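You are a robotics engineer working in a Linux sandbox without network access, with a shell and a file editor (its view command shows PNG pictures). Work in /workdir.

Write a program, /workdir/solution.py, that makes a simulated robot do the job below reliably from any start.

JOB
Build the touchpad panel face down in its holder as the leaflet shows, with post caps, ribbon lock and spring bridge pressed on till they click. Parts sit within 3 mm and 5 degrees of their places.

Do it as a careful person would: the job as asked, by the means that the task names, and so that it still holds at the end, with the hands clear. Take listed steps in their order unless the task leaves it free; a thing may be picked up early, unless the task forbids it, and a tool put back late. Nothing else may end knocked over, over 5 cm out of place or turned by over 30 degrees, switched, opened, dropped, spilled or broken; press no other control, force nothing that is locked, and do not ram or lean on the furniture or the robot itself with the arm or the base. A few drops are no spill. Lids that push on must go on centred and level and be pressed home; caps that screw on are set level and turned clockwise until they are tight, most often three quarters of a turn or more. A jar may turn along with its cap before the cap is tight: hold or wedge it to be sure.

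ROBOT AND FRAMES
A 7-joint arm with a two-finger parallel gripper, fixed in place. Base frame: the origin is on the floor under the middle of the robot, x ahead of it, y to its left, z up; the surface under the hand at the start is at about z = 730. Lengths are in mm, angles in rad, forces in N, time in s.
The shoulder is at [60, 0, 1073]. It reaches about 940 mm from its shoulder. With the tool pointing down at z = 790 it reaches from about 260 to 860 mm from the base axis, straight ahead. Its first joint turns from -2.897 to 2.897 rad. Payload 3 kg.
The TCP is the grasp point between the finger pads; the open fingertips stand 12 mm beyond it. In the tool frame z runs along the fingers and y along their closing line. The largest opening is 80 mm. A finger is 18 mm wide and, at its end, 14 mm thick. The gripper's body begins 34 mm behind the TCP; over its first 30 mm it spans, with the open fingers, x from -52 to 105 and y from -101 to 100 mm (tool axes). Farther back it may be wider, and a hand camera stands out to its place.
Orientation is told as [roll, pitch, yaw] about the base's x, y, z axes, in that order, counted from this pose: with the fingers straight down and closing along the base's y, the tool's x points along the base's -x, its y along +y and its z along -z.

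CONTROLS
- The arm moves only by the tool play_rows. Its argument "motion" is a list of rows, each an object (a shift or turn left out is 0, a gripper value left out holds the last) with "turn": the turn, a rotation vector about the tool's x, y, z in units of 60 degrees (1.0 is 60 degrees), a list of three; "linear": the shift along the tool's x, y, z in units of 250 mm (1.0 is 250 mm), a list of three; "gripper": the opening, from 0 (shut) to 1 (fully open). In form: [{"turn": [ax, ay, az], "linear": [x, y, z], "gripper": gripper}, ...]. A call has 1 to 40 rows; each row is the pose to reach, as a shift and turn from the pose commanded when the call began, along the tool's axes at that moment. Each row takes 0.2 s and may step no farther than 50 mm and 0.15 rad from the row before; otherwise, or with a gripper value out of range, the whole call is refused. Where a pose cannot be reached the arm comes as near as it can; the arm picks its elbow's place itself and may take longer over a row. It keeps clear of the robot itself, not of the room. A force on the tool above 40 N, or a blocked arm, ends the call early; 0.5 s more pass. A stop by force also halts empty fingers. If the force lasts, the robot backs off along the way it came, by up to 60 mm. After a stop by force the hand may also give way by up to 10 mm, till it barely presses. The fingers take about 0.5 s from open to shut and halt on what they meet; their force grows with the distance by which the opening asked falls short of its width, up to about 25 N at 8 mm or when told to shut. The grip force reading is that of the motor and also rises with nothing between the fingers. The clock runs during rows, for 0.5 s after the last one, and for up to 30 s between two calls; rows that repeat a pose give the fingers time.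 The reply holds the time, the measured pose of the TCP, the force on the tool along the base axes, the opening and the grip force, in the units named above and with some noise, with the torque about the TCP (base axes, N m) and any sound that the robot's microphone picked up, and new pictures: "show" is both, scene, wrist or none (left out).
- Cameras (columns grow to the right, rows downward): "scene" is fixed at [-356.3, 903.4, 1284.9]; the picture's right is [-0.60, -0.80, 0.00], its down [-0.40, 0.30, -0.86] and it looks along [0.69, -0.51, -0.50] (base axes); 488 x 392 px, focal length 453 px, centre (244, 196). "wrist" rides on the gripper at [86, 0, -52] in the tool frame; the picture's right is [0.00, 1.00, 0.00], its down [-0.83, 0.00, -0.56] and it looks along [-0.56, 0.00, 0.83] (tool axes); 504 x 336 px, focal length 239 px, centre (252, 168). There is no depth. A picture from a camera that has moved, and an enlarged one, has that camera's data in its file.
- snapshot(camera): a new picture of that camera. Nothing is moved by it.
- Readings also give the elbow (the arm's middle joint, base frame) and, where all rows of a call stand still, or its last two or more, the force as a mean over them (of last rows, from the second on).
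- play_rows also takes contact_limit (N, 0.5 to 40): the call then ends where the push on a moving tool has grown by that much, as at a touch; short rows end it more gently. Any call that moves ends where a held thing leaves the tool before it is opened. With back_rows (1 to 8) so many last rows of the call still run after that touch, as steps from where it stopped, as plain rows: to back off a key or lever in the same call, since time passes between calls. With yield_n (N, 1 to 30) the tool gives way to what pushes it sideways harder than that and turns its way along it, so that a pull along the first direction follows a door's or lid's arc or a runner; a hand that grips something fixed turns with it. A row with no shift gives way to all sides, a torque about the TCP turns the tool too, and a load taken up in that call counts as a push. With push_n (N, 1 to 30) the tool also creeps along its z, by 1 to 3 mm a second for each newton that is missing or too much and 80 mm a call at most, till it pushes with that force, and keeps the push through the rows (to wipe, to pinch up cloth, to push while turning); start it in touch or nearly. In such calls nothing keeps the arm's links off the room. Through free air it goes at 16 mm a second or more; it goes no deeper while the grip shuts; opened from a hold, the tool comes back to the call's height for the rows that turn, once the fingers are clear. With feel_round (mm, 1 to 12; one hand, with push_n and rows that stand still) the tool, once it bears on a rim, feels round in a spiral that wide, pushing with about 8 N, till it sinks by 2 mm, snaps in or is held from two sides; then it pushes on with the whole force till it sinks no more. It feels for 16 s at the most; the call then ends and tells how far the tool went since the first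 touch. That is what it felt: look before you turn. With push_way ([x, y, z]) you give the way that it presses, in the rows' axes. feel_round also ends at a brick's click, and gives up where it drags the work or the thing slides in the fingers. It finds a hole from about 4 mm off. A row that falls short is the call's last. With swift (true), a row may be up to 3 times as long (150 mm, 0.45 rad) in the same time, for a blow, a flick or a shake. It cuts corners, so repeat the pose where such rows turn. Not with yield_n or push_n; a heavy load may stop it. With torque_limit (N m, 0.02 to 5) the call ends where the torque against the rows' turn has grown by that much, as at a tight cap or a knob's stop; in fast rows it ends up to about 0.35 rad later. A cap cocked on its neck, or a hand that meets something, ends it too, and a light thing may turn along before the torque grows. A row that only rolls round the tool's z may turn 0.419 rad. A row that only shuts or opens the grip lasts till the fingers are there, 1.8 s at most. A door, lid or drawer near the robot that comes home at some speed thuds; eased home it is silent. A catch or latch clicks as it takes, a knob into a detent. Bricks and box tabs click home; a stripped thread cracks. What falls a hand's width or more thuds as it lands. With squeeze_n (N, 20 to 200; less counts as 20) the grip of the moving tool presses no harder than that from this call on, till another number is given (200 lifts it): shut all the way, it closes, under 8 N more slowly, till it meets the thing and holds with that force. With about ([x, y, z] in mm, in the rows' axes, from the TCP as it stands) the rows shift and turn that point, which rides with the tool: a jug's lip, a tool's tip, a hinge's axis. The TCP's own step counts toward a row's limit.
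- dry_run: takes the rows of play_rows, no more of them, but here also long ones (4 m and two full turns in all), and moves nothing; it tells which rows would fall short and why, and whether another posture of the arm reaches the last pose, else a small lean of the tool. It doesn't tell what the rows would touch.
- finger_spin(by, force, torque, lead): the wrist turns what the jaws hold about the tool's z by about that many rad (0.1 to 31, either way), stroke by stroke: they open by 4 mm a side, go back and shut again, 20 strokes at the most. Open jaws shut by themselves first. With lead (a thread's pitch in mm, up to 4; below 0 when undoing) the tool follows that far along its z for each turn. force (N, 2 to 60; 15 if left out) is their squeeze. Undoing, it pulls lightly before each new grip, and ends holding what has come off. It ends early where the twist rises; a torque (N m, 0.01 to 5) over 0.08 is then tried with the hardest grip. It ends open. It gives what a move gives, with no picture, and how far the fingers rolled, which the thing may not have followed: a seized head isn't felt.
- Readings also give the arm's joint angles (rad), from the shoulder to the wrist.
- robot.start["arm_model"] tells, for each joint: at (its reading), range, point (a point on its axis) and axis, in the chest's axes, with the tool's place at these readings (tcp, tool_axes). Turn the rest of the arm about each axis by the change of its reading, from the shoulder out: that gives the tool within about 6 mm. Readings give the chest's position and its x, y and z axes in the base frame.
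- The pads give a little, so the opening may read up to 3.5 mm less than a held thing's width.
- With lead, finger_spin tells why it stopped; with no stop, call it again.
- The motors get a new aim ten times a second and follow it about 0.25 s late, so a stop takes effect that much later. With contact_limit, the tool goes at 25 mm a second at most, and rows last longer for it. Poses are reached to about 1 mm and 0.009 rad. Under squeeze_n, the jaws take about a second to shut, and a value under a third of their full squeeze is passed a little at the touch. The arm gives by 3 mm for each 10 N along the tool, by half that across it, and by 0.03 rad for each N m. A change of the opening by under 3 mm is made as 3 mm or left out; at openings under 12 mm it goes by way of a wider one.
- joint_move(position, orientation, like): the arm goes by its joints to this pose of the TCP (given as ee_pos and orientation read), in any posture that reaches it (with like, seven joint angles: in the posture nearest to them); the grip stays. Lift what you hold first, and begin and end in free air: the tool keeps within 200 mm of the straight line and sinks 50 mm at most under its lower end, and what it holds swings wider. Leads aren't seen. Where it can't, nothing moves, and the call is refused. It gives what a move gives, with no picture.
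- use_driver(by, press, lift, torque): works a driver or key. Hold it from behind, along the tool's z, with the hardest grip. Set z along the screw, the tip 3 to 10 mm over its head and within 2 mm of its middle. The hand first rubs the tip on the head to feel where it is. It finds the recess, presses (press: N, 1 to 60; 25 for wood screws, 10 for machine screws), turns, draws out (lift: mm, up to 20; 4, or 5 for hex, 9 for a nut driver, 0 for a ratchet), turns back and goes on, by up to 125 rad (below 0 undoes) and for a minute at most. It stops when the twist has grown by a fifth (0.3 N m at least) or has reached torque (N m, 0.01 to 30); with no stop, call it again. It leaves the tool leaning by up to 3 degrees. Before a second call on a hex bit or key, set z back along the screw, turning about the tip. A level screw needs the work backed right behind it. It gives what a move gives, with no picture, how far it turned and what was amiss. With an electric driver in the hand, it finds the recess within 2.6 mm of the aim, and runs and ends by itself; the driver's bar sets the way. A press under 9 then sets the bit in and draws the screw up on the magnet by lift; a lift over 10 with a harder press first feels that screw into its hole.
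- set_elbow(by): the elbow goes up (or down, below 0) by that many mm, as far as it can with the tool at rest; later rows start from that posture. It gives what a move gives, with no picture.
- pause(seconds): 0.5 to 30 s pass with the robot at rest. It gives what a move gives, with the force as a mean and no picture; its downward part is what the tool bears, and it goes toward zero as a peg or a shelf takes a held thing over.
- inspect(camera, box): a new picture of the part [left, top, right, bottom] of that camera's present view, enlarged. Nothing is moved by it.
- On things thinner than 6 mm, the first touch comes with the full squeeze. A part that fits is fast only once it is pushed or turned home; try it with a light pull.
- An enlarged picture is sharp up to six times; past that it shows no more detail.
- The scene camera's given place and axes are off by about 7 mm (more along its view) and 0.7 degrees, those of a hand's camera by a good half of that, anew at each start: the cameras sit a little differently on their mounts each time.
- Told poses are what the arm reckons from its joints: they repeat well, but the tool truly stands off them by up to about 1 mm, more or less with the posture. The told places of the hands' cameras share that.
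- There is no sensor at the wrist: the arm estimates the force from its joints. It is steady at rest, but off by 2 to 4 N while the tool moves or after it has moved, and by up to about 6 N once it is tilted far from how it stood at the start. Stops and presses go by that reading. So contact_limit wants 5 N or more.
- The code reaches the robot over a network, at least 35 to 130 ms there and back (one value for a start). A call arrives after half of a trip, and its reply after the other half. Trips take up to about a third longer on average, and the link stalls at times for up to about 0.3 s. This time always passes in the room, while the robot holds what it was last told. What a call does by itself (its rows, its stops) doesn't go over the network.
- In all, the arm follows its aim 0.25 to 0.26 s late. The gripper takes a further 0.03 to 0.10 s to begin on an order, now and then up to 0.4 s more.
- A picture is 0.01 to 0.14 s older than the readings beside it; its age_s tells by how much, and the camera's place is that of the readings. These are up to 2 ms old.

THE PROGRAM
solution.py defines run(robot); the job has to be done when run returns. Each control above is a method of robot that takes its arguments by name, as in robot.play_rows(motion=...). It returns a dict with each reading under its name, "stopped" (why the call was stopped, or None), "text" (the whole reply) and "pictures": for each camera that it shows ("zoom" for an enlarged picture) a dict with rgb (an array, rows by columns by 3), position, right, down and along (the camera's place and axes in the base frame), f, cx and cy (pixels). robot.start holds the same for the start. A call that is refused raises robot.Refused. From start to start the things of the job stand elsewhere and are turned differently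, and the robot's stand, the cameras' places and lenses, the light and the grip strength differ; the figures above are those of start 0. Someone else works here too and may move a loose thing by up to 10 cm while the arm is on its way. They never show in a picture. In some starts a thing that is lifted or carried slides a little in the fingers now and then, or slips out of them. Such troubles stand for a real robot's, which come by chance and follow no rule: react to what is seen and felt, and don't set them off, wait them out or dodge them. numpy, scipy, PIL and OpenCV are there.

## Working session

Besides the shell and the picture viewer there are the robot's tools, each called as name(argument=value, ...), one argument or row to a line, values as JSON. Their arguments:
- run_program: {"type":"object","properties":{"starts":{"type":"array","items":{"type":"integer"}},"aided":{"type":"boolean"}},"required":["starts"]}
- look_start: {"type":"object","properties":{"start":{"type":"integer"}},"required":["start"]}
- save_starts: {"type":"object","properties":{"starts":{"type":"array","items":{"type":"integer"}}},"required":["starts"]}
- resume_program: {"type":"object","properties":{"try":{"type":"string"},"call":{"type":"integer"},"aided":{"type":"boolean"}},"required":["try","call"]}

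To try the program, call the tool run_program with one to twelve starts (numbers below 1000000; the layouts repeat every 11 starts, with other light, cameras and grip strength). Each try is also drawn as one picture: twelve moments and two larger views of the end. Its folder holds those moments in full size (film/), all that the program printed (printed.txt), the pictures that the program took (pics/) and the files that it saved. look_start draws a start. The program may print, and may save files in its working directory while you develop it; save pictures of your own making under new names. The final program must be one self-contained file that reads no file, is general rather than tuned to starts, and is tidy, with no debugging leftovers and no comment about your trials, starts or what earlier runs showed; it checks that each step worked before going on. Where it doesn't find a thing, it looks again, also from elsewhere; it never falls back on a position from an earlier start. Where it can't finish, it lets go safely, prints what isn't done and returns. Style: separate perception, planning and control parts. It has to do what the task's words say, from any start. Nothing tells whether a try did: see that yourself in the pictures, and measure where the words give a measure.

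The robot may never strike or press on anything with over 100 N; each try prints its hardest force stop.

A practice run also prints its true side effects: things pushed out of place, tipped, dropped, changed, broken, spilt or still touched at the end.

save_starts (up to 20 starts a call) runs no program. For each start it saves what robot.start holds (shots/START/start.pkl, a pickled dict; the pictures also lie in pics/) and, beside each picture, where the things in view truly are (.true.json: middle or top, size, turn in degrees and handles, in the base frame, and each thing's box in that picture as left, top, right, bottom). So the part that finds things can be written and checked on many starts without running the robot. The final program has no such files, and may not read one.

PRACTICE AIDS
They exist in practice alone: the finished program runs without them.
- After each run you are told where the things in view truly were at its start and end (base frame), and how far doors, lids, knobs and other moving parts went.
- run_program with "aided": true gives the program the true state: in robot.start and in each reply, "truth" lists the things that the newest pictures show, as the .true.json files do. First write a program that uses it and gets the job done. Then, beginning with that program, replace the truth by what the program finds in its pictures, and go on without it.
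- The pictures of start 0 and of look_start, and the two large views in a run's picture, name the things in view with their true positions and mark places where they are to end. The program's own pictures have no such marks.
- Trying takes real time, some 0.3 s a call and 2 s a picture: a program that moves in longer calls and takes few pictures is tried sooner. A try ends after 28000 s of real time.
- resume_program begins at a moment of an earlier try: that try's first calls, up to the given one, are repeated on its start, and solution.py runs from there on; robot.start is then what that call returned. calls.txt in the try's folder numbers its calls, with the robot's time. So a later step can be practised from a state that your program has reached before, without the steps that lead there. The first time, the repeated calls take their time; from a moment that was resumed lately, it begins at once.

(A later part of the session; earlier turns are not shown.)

```bash
cd /workdir && ls -la . src dev && cat dev/build.sh && cat src/a_geometry.py src/b_shapes.py
```

```text
.:
total 84
drwxr-xr-x 10 agent agent  4096 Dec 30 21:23 .
drwxr-xr-x 22 root  root   4096 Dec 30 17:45 ..
drwxr-xr-x  2 agent agent  4096 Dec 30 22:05 __pycache__
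drwxr-xr-x  2 agent agent  4096 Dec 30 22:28 dev
drwxr-xr-x  2 agent agent  4096 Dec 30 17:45 pics
drwxr-xr-x 25 agent agent  4096 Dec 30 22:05 runs
drwxr-xr-x 13 agent agent  4096 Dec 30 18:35 shots
-rw-r--r--  1 agent agent 37164 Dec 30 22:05 solution.py
drwxr-xr-x  2 agent agent  4096 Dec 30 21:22 src
drwxr-xr-x  3 agent agent  4096 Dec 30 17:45 start0
drwxr-xr-x  2 agent agent  4096 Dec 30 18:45 view

dev:
total 184
drwxr-xr-x  2 agent agent  4096 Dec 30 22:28 .
drwxr-xr-x 10 agent agent  4096 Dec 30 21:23 ..
-rwxr-xr-x  1 agent agent   215 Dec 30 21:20 build.sh
-rw-r--r--  1 agent agent  1138 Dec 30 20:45 collect1.py
-rw-r--r--  1 agent agent  1161 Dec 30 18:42 f1.py
-rw-r--r--  1 agent agent  3256 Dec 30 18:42 f2.py
-rw-r--r--  1 agent agent  5157 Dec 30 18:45 f3.py
-rw-r--r--  1 agent agent  1130 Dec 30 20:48 f4.py
-rw-r--r--  1 agent agent   710 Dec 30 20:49 f5.py
-rw-r--r--  1 agent agent  3596 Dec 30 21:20 g1.py
-rw-r--r--  1 agent agent   669 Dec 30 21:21 g2.py
-rw-r--r--  1 agent agent   196 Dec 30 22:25 g3.py
-rw-r--r--  1 agent agent  1717 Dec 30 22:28 g4.py
-rw-r--r--  1 agent agent   564 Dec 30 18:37 leaf.py
-rw-r--r--  1 agent agent  2423 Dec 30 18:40 lib0.py
-rw-r--r--  1 agent agent   573 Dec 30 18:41 m.py
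-rw-r--r--  1 agent agent  4066 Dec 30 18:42 meas.py
-rw-r--r--  1 agent agent   873 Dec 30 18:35 mont.py
-rw-r--r--  1 agent agent   278 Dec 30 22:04 mount8.pkl
-rw-r--r--  1 agent agent   663 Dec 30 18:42 par8.pkl
-rw-r--r--  1 agent agent   514 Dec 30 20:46 s1.py
-rw-r--r--  1 agent agent  1564 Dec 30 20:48 s2.py
-rw-r--r--  1 agent agent 29414 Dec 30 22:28 sol.py
-rw-r--r--  1 agent agent 34614 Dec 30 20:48 truth.pkl
-rw-r--r--  1 agent agent  3971 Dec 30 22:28 u.py
-rw-r--r--  1 agent agent   726 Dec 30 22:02 x_exp.py
-rw-r--r--  1 agent agent   627 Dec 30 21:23 x_log.py
-rw-r--r--  1 agent agent  5283 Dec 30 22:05 x_proto.py
-rw-r--r--  1 agent agent  1840 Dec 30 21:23 x_truth.py

src:
total 44
drwxr-xr-x  2 agent agent  4096 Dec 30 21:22 .
drwxr-xr-x 10 agent agent  4096 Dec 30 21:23 ..
-rw-r--r--  1 agent agent  2205 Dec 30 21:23 a_geometry.py
-rw-r--r--  1 agent agent  4088 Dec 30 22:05 b_shapes.py
-rw-r--r--  1 agent agent  5437 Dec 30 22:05 c_parts.py
-rw-r--r--  1 agent agent 11588 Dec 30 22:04 d_vision.py
-rw-r--r--  1 agent agent  2764 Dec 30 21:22 f_planning.py
-rw-r--r--  1 agent agent  3332 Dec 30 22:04 g_control.py
#!/bin/bash
# usage: build.sh [extra files appended]  -> solution.py ; always refreshes dev/sol.py (no extras)
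cd /workdir
cat src/*.py > dev/sol.py
cat src/*.py "$@" > solution.py
python3 -m py_compile solution.py
"""Assembles the touchpad panel in its holder, in the order of the leaflet.

Lengths are in mm, angles in rad and forces in N. Poses are 4 x 4 matrices in
the base frame unless their name says otherwise.
"""
from dataclasses import dataclass, field
from functools import cached_property

import cv2
import numpy as np
from scipy.optimize import least_squares
from scipy.spatial.transform import Rotation


class Failure(Exception):
    """A step could not be done."""


# ---------------------------------------------------------------------------
# Geometry
# ---------------------------------------------------------------------------

FINGERS_DOWN = np.diag([-1.0, 1.0, -1.0, 1.0])


def pose(position=(0, 0, 0), turn=(0, 0, 0)):
    """The pose with this position and rotation vector."""
    matrix = np.eye(4)
    matrix[:3, :3] = Rotation.from_rotvec(turn).as_matrix()
    matrix[:3, 3] = position
    return matrix


def level_pose(x, y, z, yaw=0.0):
    return pose((x, y, z), (0, 0, yaw))


def tool_pose(position, yaw, lean=0.0):
    """Fingers down, turned by yaw, their tips leaning toward the yaw's direction."""
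    return pose(position, (0, 0, yaw)) @ pose(turn=(0, -lean, 0)) @ FINGERS_DOWN


def inverse(matrix):
    return np.linalg.inv(matrix)


def apply(matrix, points):
    return np.asarray(points, float) @ matrix[:3, :3].T + matrix[:3, 3]


def shifted(matrix, by):
    return pose(by) @ matrix


def turn_of(matrix):
    return Rotation.from_matrix(matrix[:3, :3]).as_rotvec()


def yaw_of(matrix):
    """The turn about the vertical, taken from the y axis."""
    return np.arctan2(-matrix[0, 1], matrix[1, 1])


def tilt_of(matrix):
    return np.arccos(np.clip(matrix[2, 2], -1, 1))


def wrap(angle, low=-np.pi):
    return (angle - low) % (2 * np.pi) + low


def norm(vector, axis=None):
    return np.linalg.norm(vector, axis=axis)


def gap(a, b):
    """The level distance between two poses."""
    return norm(a[:2, 3] - b[:2, 3])


def blend(a, b, share):
    """The pose that lies this share of the straight way from a to b."""
    result = a @ pose(turn=share * turn_of(inverse(a) @ b))
    result[:3, 3] = a[:3, 3] + share * (b[:3, 3] - a[:3, 3])
    return result


# ---------------------------------------------------------------------------
# Shapes: the edges and solids of things, with z up from their foot
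# ---------------------------------------------------------------------------

UP = np.array([0.0, 0.0, 1.0])


@dataclass
class Outline:
    """A level rectangle, or a circle where only one size is given."""
    x: float
    y: float
    length: float
    width: float = None

    def corners(self, z, inset=0.0):
        if self.width is None:
            angles = np.linspace(0, 2 * np.pi, 32, endpoint=False)
            plan = (self.length / 2 - inset) * np.c_[np.cos(angles), np.sin(angles)]
        else:
            half = np.array([self.length, self.width]) / 2 - inset
            plan = half * [[-1, -1], [1, -1], [1, 1], [-1, 1]]
        return np.c_[plan + [self.x, self.y], np.full(len(plan), z)]


@dataclass
class Shape:
    """An edge row holds a point, its tangent, the normals of the two faces that
    meet there and whether it shows also when both of them are in view. A solid
    row holds the lowest and the highest corner and whether it is round."""
    edges: np.ndarray = field(default_factory=lambda: np.zeros((0, 13)))
    solids: np.ndarray = field(default_factory=lambda: np.zeros((0, 7)))

    def __add__(self, other):
        return Shape(np.vstack([self.edges, other.edges]), np.vstack([self.solids, other.solids]))

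    def moved(self, x=0.0, y=0.0, z=0.0):
        return Shape(self.edges + np.r_[x, y, z, np.zeros(10)], self.solids + [x, y, z, x, y, z, 0])

    def bulk(self):
        """The solids alone: they hide other edges but show none of their own."""
        return Shape(solids=self.solids)


def unit(vectors):
    return vectors / np.linalg.norm(vectors, axis=-1, keepdims=True)


def line(start, end, face_a, face_b, marked, step):
    count = int(np.clip(round(norm(end - start) / step), 1, 70))
    shares = (np.arange(count)[:, None] + 1.0) / (count + 1)
    rest = np.r_[unit(end - start), face_a, face_b, marked]
    return np.c_[start + shares * (end - start), np.tile(rest, (count, 1))]


def loft(outline, profile, marked=(), hollow=False, step=3.0):
    """The edges of a body with a profile of (inset, z) pairs. The rings whose
    numbers are marked show as creases too."""
    rings = [outline.corners(z, inset) for inset, z in profile]
    outward = np.cross(unit(np.roll(rings[0], -1, 0) - rings[0]), UP) * (-1 if hollow else 1)
    faces = [np.tile(-UP, (len(outward), 1))]
    for (inset_a, z_a), (inset_b, z_b) in zip(profile, profile[1:]):
        faces.append(unit(outward * (z_b - z_a) + UP * (inset_b - inset_a) * (-1 if hollow else 1)))
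    faces.append(np.tile(UP, (len(outward), 1)))
    rows = []
    for k, ring in enumerate(rings):
        for i, corner in enumerate(ring):
            rows.append(line(corner, ring[(i + 1) % len(ring)], faces[k][i], faces[k + 1][i], k in marked, step))
            if k and not hollow and corner[2] - rings[k - 1][i, 2] > 4:
                rows.append(line(rings[k - 1][i], corner, faces[k][i - 1], faces[k][i], False, min(step, 2)))
    return Shape(edges=np.vstack(rows))


def body(outline, low, high, bevel=0.0, foot_bevel=0.0, crease=False, step=3.0):
    profile = [(0, low + foot_bevel), (0, high - bevel)]
    if foot_bevel:
        profile.insert(0, (foot_bevel, low))
    if bevel:
        profile.append((bevel, high))
    shape = loft(outline, profile, [len(profile) - 1] if crease else [], step=step)
    shape.solids = np.r_[outline.corners(low).min(0), outline.corners(high).max(0), outline.width is None][None]
    return shape


def hole(outline, low, high, step=3.0):
    return loft(outline, [(0, low), (0, high)], hollow=True, step=step)


def mark(outline, z, step=3.0):
    """A change of colour on a level face."""
    ring = outline.corners(z)
    return Shape(edges=np.vstack([line(a, b, UP, UP, True, step) for a, b in zip(ring, np.roll(ring, -1, 0))]))


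def thinned(shape, keep_every):
    return Shape(shape.edges[::keep_every], shape.solids)


def together(shapes):
    return sum(shapes, Shape())
```

```bash
cd /workdir && cat src/c_parts.py src/d_vision.py
```

```text
# ---------------------------------------------------------------------------
# The kit: what its parts look like, where they are gripped and where they go
# ---------------------------------------------------------------------------

HOLDER_HEIGHT = 6.0
POSTS = [(x, y) for x in (-121, 49) for y in (-43, 43)]
CORNER_HOLES = [Outline(x, y, 6) for x in (-85, 85) for y in (-43, 43)]

WINDOWS = together(hole(Outline(*window), 0, 3) for window in ((-96, 0, 21, 61), (-20, 0, 97, 61), (99, 0, 36, 66)))
RIM = together(body(Outline(*wall), 0, 12).bulk() for wall in (
    (0, -56.75, 270, 2.5), (0, 56.75, 270, 2.5), (-133.75, 0, 2.5, 116), (133.75, 0, 2.5, 116)))


def post(x, y, low, high):
    outline = Outline(x, y, 5)
    return thinned(loft(outline, [(0, low), (0, high - 2.5), (1, high)]), 2) + body(outline, low, high).bulk()


FRAME = (WINDOWS + RIM + mark(Outline(0, 0, 270, 116), 12, step=4)
         + together(post(x, y, 5, 34) for x, y in POSTS)
         + together(post(99, y, 14, 25) + body(Outline(99, y, 10), 3, 14).bulk() for y in (-46, 46)))


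@dataclass
class Kind:
    """A kind of part. The grip is the TCP's place on it, with the fingers closing along
    its x axis. Entry is the height over its seat at which it first meets its guides."""
    name: str
    shape: Shape
    turns: int
    grip: tuple
    width: float
    entry: float
    grip_turn: float = 0.0
    clicks: bool = False

    @property
    def height(self):
        return self.shape.solids[:, 5].max()

    @property
    def radius(self):
        return np.abs(self.shape.solids[:, [0, 1, 3, 4]]).max()


TOUCHPAD = Kind(
    "touchpad",
    body(Outline(0, 0, 106, 70), 3, 5) + body(Outline(0, 0, 96, 60), 0, 3).bulk()
    + body(Outline(46, 0, 4, 22), 5, 17).bulk() + thinned(body(Outline(46, 0, 7, 26), 17, 31, bevel=1.0), 2)
    + together(thinned(mark(Outline(x, y, 9), 5), 5) for x in (-40, -20, 0, 20) for y in (-20, 0, 20)),
    turns=1, grip=(46, 0, 28), width=7, entry=3)
LENS = Kind(
    "display lens",
    body(Outline(0, 0, 26, 66), 3, 14, bevel=0.5, foot_bevel=0.5, step=2) + body(Outline(0, 0, 20, 60), 0, 3).bulk(),
    turns=2, grip=(0, 0, 18.5), width=26, entry=3)
PLATE = Kind(
    "backing plate",
    body(Outline(0, 0, 186, 104), 0, 2) + hole(Outline(-60, 0, 30, 70), 0, 2) + hole(Outline(62, 0, 12, 30), 0, 2)
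    + body(Outline(0, 0, 47, 27), 2, 13).bulk() + together(thinned(hole(h, 0, 2), 3) for h in CORNER_HOLES),
    turns=1, grip=(0, 0, 16), width=27, entry=29, grip_turn=np.pi / 2)
SPACER = Kind(
    "grey spacer",
    body(Outline(0, 0, 12), 0, 16, bevel=0.5, foot_bevel=0.5, crease=True) + mark(Outline(0, 0, 7), 16),
    turns=0, grip=(0, 0, 19), width=12, entry=27)
BOARD = Kind(
    "circuit board",
    body(Outline(0, 0, 186, 104), 0, 1.6) + body(Outline(62, 0, 15, 32), 1.6, 5.5, crease=True)
    + body(Outline(0, 0, 32, 30), 1.6, 23) + body(Outline(0, 0, 18, 31), 1.6, 24.4).bulk()
    + together(thinned(hole(h, 0, 1.6), 3) for h in CORNER_HOLES),
    turns=1, grip=(0, 0, 21), width=32, entry=11)
CAP = Kind(
    "post cap",
    body(Outline(0, 0, 14), 0, 12, bevel=1.5, foot_bevel=0.5, crease=True),
    turns=0, grip=(0, 0, 14.5), width=14, entry=9.4, clicks=True)
LOCK = Kind(
    "ribbon lock",
    body(Outline(0, 0, 19.8, 37.6), 0, 14, bevel=0.6, step=1.5),
    turns=2, grip=(0, 0, 17), width=20, entry=6.4, clicks=True)
BUTTON = Kind(
    "door button",
    body(Outline(0, 0, 41.8, 71.8), 3, 5, step=2) + body(Outline(0, 0, 35, 65), 0, 3).bulk()
    + body(Outline(0, 0, 27.8, 41.8), 5, 14) + thinned(body(Outline(0, 0, 8), 14, 25, bevel=1.0), 2),
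    turns=2, grip=(0, 0, 18.5), width=28, entry=3)
SPRING = Kind(
    "button spring",
    body(Outline(0, 0, 12.6), 0, 16, crease=True) + mark(Outline(0, 0, 10.2), 16),
    turns=0, grip=(0, 0, 16), width=13, entry=11)
BRIDGE = Kind(
    "spring bridge",
    body(Outline(0, 0, 22, 104), 16, 20, bevel=0.5) + body(Outline(0, 0, 22, 40), 20, 26, bevel=0.5)
    + together(body(Outline(0, y, 22, 12), 0, 16) for y in (-46, 46)),
    turns=2, grip=(0, 0, 25), width=22, entry=11, clicks=True)

KINDS = [TOUCHPAD, LENS, PLATE, SPACER, BOARD, CAP, LOCK, BUTTON, SPRING, BRIDGE]

# The leaflet's steps: each part with its seat in the frame's axes.
STEPS = ([(TOUCHPAD, (-20, 0, 0)), (LENS, (-96, 0, 0)), (PLATE, (-36, 0, 5))]
         + [(SPACER, (x, y, 7)) for x, y in POSTS]
         + [(BOARD, (-36, 0, 23))]
         + [(CAP, (x, y, 24.6)) for x, y in POSTS]
         + [(LOCK, (26, 0, 24.6)), (BUTTON, (99, 0, 0)), (SPRING, (99, 0, 14)), (BRIDGE, (99, 0, 14))])


def fingers(opening):
    """The two fingers in the tool's frame."""
    shape = Shape()
    for side in (-1, 1):
        shape += body(Outline(0, side * (opening / 2 + 7), 18, 14), -5.2, 11).bulk()
        for back in range(0, 30, 5):
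            middle = side * (opening / 2 + 12.8 + 0.7 * back)
            shape += body(Outline(0, middle, 19, 11), -10.2 - back, -5.2 - back).bulk()
    return shape


def finger_marks(opening):
    """The outlines of the finger pads that the wrist camera sees."""
    rows = []
    for side in (-1, 1):
        for start, end in (((9, 9.2, -4.5), (9, 9.2, 9)), ((9, 1.5, 10.2), (9, 12, 10.2)), ((-8.5, 1.5, -5), (-8.5, 6, -5))):
            start, end = ((np.array(point) + [0, opening / 2, 0]) * [1, side, 1] for point in (start, end))
            rows.append(line(start, end, -UP, -UP, True, 1.0))
    return Shape(edges=np.vstack(rows))

# ---------------------------------------------------------------------------
# Perception: pictures, and fitting a shape's edges to them
# ---------------------------------------------------------------------------

def told_camera(raw):
    camera = pose(raw["position"])
    camera[:3, :3] = Rotation.from_matrix(np.c_[raw["right"], raw["down"], raw["along"]]).as_matrix()
    return camera


class Picture:
    """A picture from the wrist. The mount is the camera's pose in the tool's frame."""

    def __init__(self, raw, mount, tool, opening):
        self.rgb = np.asarray(raw["rgb"])
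        self.focal = raw["f"]
        self.centre = np.array([raw["cx"], raw["cy"]], float)
        self.tool, self.opening = tool, opening
        self.camera = tool @ mount
        self.smooth = cv2.GaussianBlur(self.rgb.astype(np.float32), (0, 0), 0.8)

    @property
    def eye(self):
        return self.camera[:3, 3]

    @property
    def hand(self):
        return fingers(self.opening), self.tool

    def depth(self, points):
        return (points - self.eye) @ self.camera[:3, 2]

    def project(self, points):
        local = (np.asarray(points, float) - self.eye) @ self.camera[:3, :3]
        return self.centre + self.focal * local[..., :2] / np.maximum(local[..., 2:], 1e-3)

    def on_level(self, pixels, z):
        """The points at height z that these pixels show."""
        plan = (np.asarray(pixels, float) - self.centre) / self.focal
        rays = plan @ self.camera[:3, :2].T + self.camera[:3, 2]
        return self.eye + rays * (z - self.eye[2]) / rays[..., 2:]

    def holds(self, pixels, margin=0.0):
        return np.all((pixels > margin) & (pixels < np.array(self.rgb.shape[1::-1]) - margin), axis=-1)

    def flow(self, points, ways):
        """Pixels moved by each point for a unit step along its way."""
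        return (self.project(points + 0.01 * ways) - self.project(points)) / 0.01

    @cached_property
    def slopes(self):
        """The products xx, xy and yy of the colour's slopes, relative to the brightness."""
        level = cv2.blur(self.smooth.mean(2), (5, 5))[..., None] + 25
        across = cv2.Sobel(self.smooth, -1, 1, 0, scale=0.125) / level
        along = cv2.Sobel(self.smooth, -1, 0, 1, scale=0.125) / level
        return np.dstack([(across * across).sum(2), (across * along).sum(2), (along * along).sum(2)])


def sample(image, pixels):
    """The image's values at a two-dimensional array of pixels."""
    return cv2.remap(image, (pixels - 0.5).astype(np.float32), None, cv2.INTER_LINEAR,
                     borderMode=cv2.BORDER_REPLICATE)


def hidden(eye, points, solids, margin):
    """Which points the solids hide. A margin below 0 means the points' own solids."""
    low, high = solids[:, None, :3] - margin, solids[:, None, 3:6] + margin
    rays = points - eye + 1e-9
    near, far = np.sort([(low - eye) / rays, (high - eye) / rays], axis=0)
    offset = eye[:2] - (low + high)[..., :2] / 2
    radius = (high - low)[..., 0] / 2
    square = (rays[:, :2] ** 2).sum(1)
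    middle = -(offset * rays[:, :2]).sum(2) / square
    spread = np.sqrt(np.maximum(middle ** 2 - ((offset ** 2).sum(2) - radius ** 2) / square, 0))
    is_round = solids[:, 6:] > 0
    enter = np.maximum(near.max(2), np.where(is_round, middle - spread, 0))
    leave = np.minimum(far.min(2), np.where(is_round, middle + spread, 1))
    blocks = (enter < leave) & (enter < 1)
    if margin < 0:
        blocks &= ~np.all((points > low + 2 * margin) & (points < high - 2 * margin), axis=2)
    return blocks.any(0)


def unobstructed(picture, points, blockers, margin=0.7):
    """Which points are in the picture and not hidden by the (shape, pose) pairs."""
    clear = picture.holds(picture.project(points), 3) & (picture.depth(points) > 20)
    for shape, place in blockers:
        back = inverse(place)
        clear[clear] = ~hidden(apply(back, picture.eye), apply(back, points[clear]), shape.solids, margin)
    return clear


def visible_edges(picture, shape, place, blockers, most=360):
    """Points and tangents, in the shape's frame, of the edges that should show."""
    edges = shape.edges
    eye = apply(inverse(place), picture.eye)
    front_a, front_b = (((eye - edges[:, :3]) * edges[:, k:k + 3]).sum(1) > 0 for k in (6, 9))
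    edges = edges[(front_a ^ front_b) | (front_a & (edges[:, 12] > 0))]
    edges = edges[unobstructed(picture, apply(place, edges[:, :3]), blockers)]
    edges = edges[~hidden(eye, edges[:, :3], shape.solids, -0.2)]
    edges = edges[::len(edges) // most + 1]
    return edges[:, :3], edges[:, 3:6]


def edge_frames(picture, place, points, tangents):
    """The edge points in the base frame, their pixels and their normals in the picture."""
    points = apply(place, points)
    along = unit(picture.flow(points, tangents @ place[:3, :3].T) + 1e-9)
    return points, picture.project(points), along[:, ::-1] * [1, -1]


def twist_flow(picture, points, pivot):
    """Pixels moved by each point for a unit shift along, and turn about, the pivot's axes."""
    axes = pivot[:3, :3].T
    ways = [np.broadcast_to(axis, points.shape) for axis in axes]
    ways += [np.cross(axis, points - pivot[:3, 3]) for axis in axes]
    return np.stack([picture.flow(points, way) for way in ways], axis=2)


def edge_evidence(picture, pixels, normals):
    """From 0 to 1: how clearly an edge with each normal passes through each pixel."""
    xx, xy, yy = np.moveaxis(sample(picture.slopes, pixels), -1, 0)
    across = xx * normals[:, 0] ** 2 + 2 * xy * normals[:, 0] * normals[:, 1] + yy * normals[:, 1] ** 2
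    strength = np.maximum(np.sqrt(np.abs(across)) - np.sqrt(np.abs(xx + yy - across)), 0)
    return strength / (strength + 0.06)


def best_twist(picture, pixels, normals, flow, spread):
    """Tries a grid of twists along the three loosest ways."""
    reach = np.sqrt((flow ** 2).sum(1).mean(0)) * spread * 2
    ways = [k for k in np.argsort(-reach)[:3] if reach[k] > 1.5]
    if not ways:
        return np.zeros(6)
    ticks = [np.linspace(-2, 2, 2 * int(min(np.ceil(reach[k] / 1.3), 9)) + 1) for k in ways]
    grid = np.stack(np.meshgrid(*ticks), axis=-1).reshape(-1, len(ways))
    twists = np.zeros((len(grid), 6))
    twists[:, ways] = grid * spread[ways]
    some = slice(None, None, len(pixels) // 120 + 1)
    moved = pixels[some] + np.einsum("nij,kj->kni", flow[some], twists)
    scores = edge_evidence(picture, moved, normals[some]).mean(1) - 0.004 * (grid ** 2).sum(1)
    return twists[np.argmax(scores)]


def edge_offsets(picture, pixels, normals, radius):
    """How far along each normal the nearest clear edge lies, and whether there is one."""
    ticks = np.arange(-radius - 1, radius + 1.1, 0.5)
    across = pixels[:, None] + normals[:, None] * ticks[:, None]
    along = (normals[:, ::-1] * [1, -1])[:, None]
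    profile = sum(sample(picture.smooth, across + k * along) for k in (-1, 0, 1)) / 3
    slope = norm(profile[:, 2:] - profile[:, :-2], axis=2)
    before, here, after, ticks = slope[:, :-2], slope[:, 1:-1], slope[:, 2:], ticks[2:-2]
    merit = here * ((here >= before) & (here > after)) * np.exp(-0.5 * (ticks / radius) ** 2)
    pick = np.arange(len(pixels)), merit.argmax(1)
    bend = np.minimum(before[pick] - 2 * here[pick] + after[pick], -1e-6)
    offsets = ticks[pick[1]] + np.clip(0.25 * (before[pick] - after[pick]) / bend, -0.5, 0.5)
    return offsets, merit[pick] > 0.03 * (profile.mean((1, 2)) + 40)


@dataclass
class Sighting:
    """A fitted pose. Support is the share of the expected edges that were found there."""
    pose: np.ndarray
    support: float = 0.0
    count: int = 0
    information: np.ndarray = None


def fit(picture, shape, guess, spread, blockers=(), pivot=None):
    """Moves the shape from the guess onto the picture's edges. The spread tells how far
    off the guess may be, along and about the axes of the pivot (default: its own)."""
    pivot = guess if pivot is None else pivot
    spread = np.asarray(spread, float)
    held = inverse(pivot) @ guess
    twist = np.zeros(6)
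    for stage, radius in enumerate((None, 4, 3, 2, 2, 1.5)):
        moved = pivot @ pose(twist[:3], twist[3:])
        if stage in (0, 1, 4):
            edges = visible_edges(picture, shape, moved @ held, blockers)
            if len(edges[0]) < 12:
                return Sighting(guess)
        points, pixels, normals = edge_frames(picture, moved @ held, *edges)
        flow = twist_flow(picture, points, moved)
        if radius is None:
            twist = best_twist(picture, pixels, normals, flow, spread)
            continue
        offsets, found = edge_offsets(picture, pixels, normals, radius)
        rows = np.einsum("ni,nij->nj", normals, flow)
        noise = np.hypot(0.25, 0.1 * picture.focal / picture.depth(points))
        step = np.zeros(6)
        for _ in range(4):
            misses = offsets - rows @ step
            weights = found / (1 + (misses / np.maximum(radius / 4, noise)) ** 2) ** 2
            weights = weights / noise ** 2 * min(1, 30 / len(rows))
            information = rows.T @ (rows * weights[:, None])
            step = np.linalg.solve(information + np.diag(spread ** -2),
                                   rows.T @ (weights * offsets) - twist / spread ** 2)
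        twist = twist + step
    support = np.mean(found & (np.abs(offsets - rows @ step) < 0.6 + 1.5 * noise))
    return Sighting(pivot @ pose(twist[:3], twist[3:]) @ held, support, len(rows), information)


LOOSE = np.array([3, 3, 3, 0.01, 0.01, 0.015])
ON_LEVEL = np.array([2, 2, 0.2, 0.002, 0.002, 0.03])


def twist_of(matrix):
    return np.r_[matrix[:3, 3], turn_of(matrix)]


def whitener(sighting, shift_error, turn_error):
    """Scales a twist from the sighting by how unlikely it is, given some error of the arm."""
    error = np.diag([shift_error ** 2] * 3 + [turn_error ** 2] * 3)
    weight = sighting.information @ inverse(np.eye(6) + error @ sighting.information)
    return np.linalg.cholesky((weight + weight.T) / 2 + 1e-6 * np.eye(6)).T


def calibrate(frame_views, finger_views, told_mount, frame):
    """The camera's true mount and the frame's pose, from pictures of the frame and of the fingers."""
    def unpack(values):
        return told_mount @ pose(values[:3], values[3:6]), level_pose(*values[6:])

    def misses(values):
        mount, frame = unpack(values)
        return np.concatenate([values[:6] / LOOSE] + [
            scale @ twist_of(inverse(tool @ mount @ in_camera) @ (frame if of_frame else tool))
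            for tool, in_camera, of_frame, scale in terms])

    unknowns = np.r_[np.zeros(6), frame[:3, 3], yaw_of(frame)]
    for _ in range(3):
        mount, frame = unpack(unknowns)
        terms = []
        for picture in frame_views + finger_views:
            picture.camera = picture.tool @ mount
        for picture in frame_views:
            seen = fit(picture, FRAME, frame, LOOSE, [picture.hand])
            if seen.support > 0.5:
                terms.append((picture.tool, inverse(picture.camera) @ seen.pose, True, whitener(seen, 0.3, 0.001)))
        for picture in finger_views:
            seen = fit(picture, finger_marks(picture.opening), picture.tool, 0.7 * LOOSE)
            if seen.support > 0.5:
                terms.append((picture.tool, inverse(picture.camera) @ seen.pose, False, whitener(seen, 0.2, 0.003)))
        unknowns = least_squares(misses, unknowns, loss="soft_l1", x_scale="jac").x
    mount, frame = unpack(unknowns)
    for picture in frame_views + finger_views:
        picture.camera = picture.tool @ mount
    return mount, frame
```

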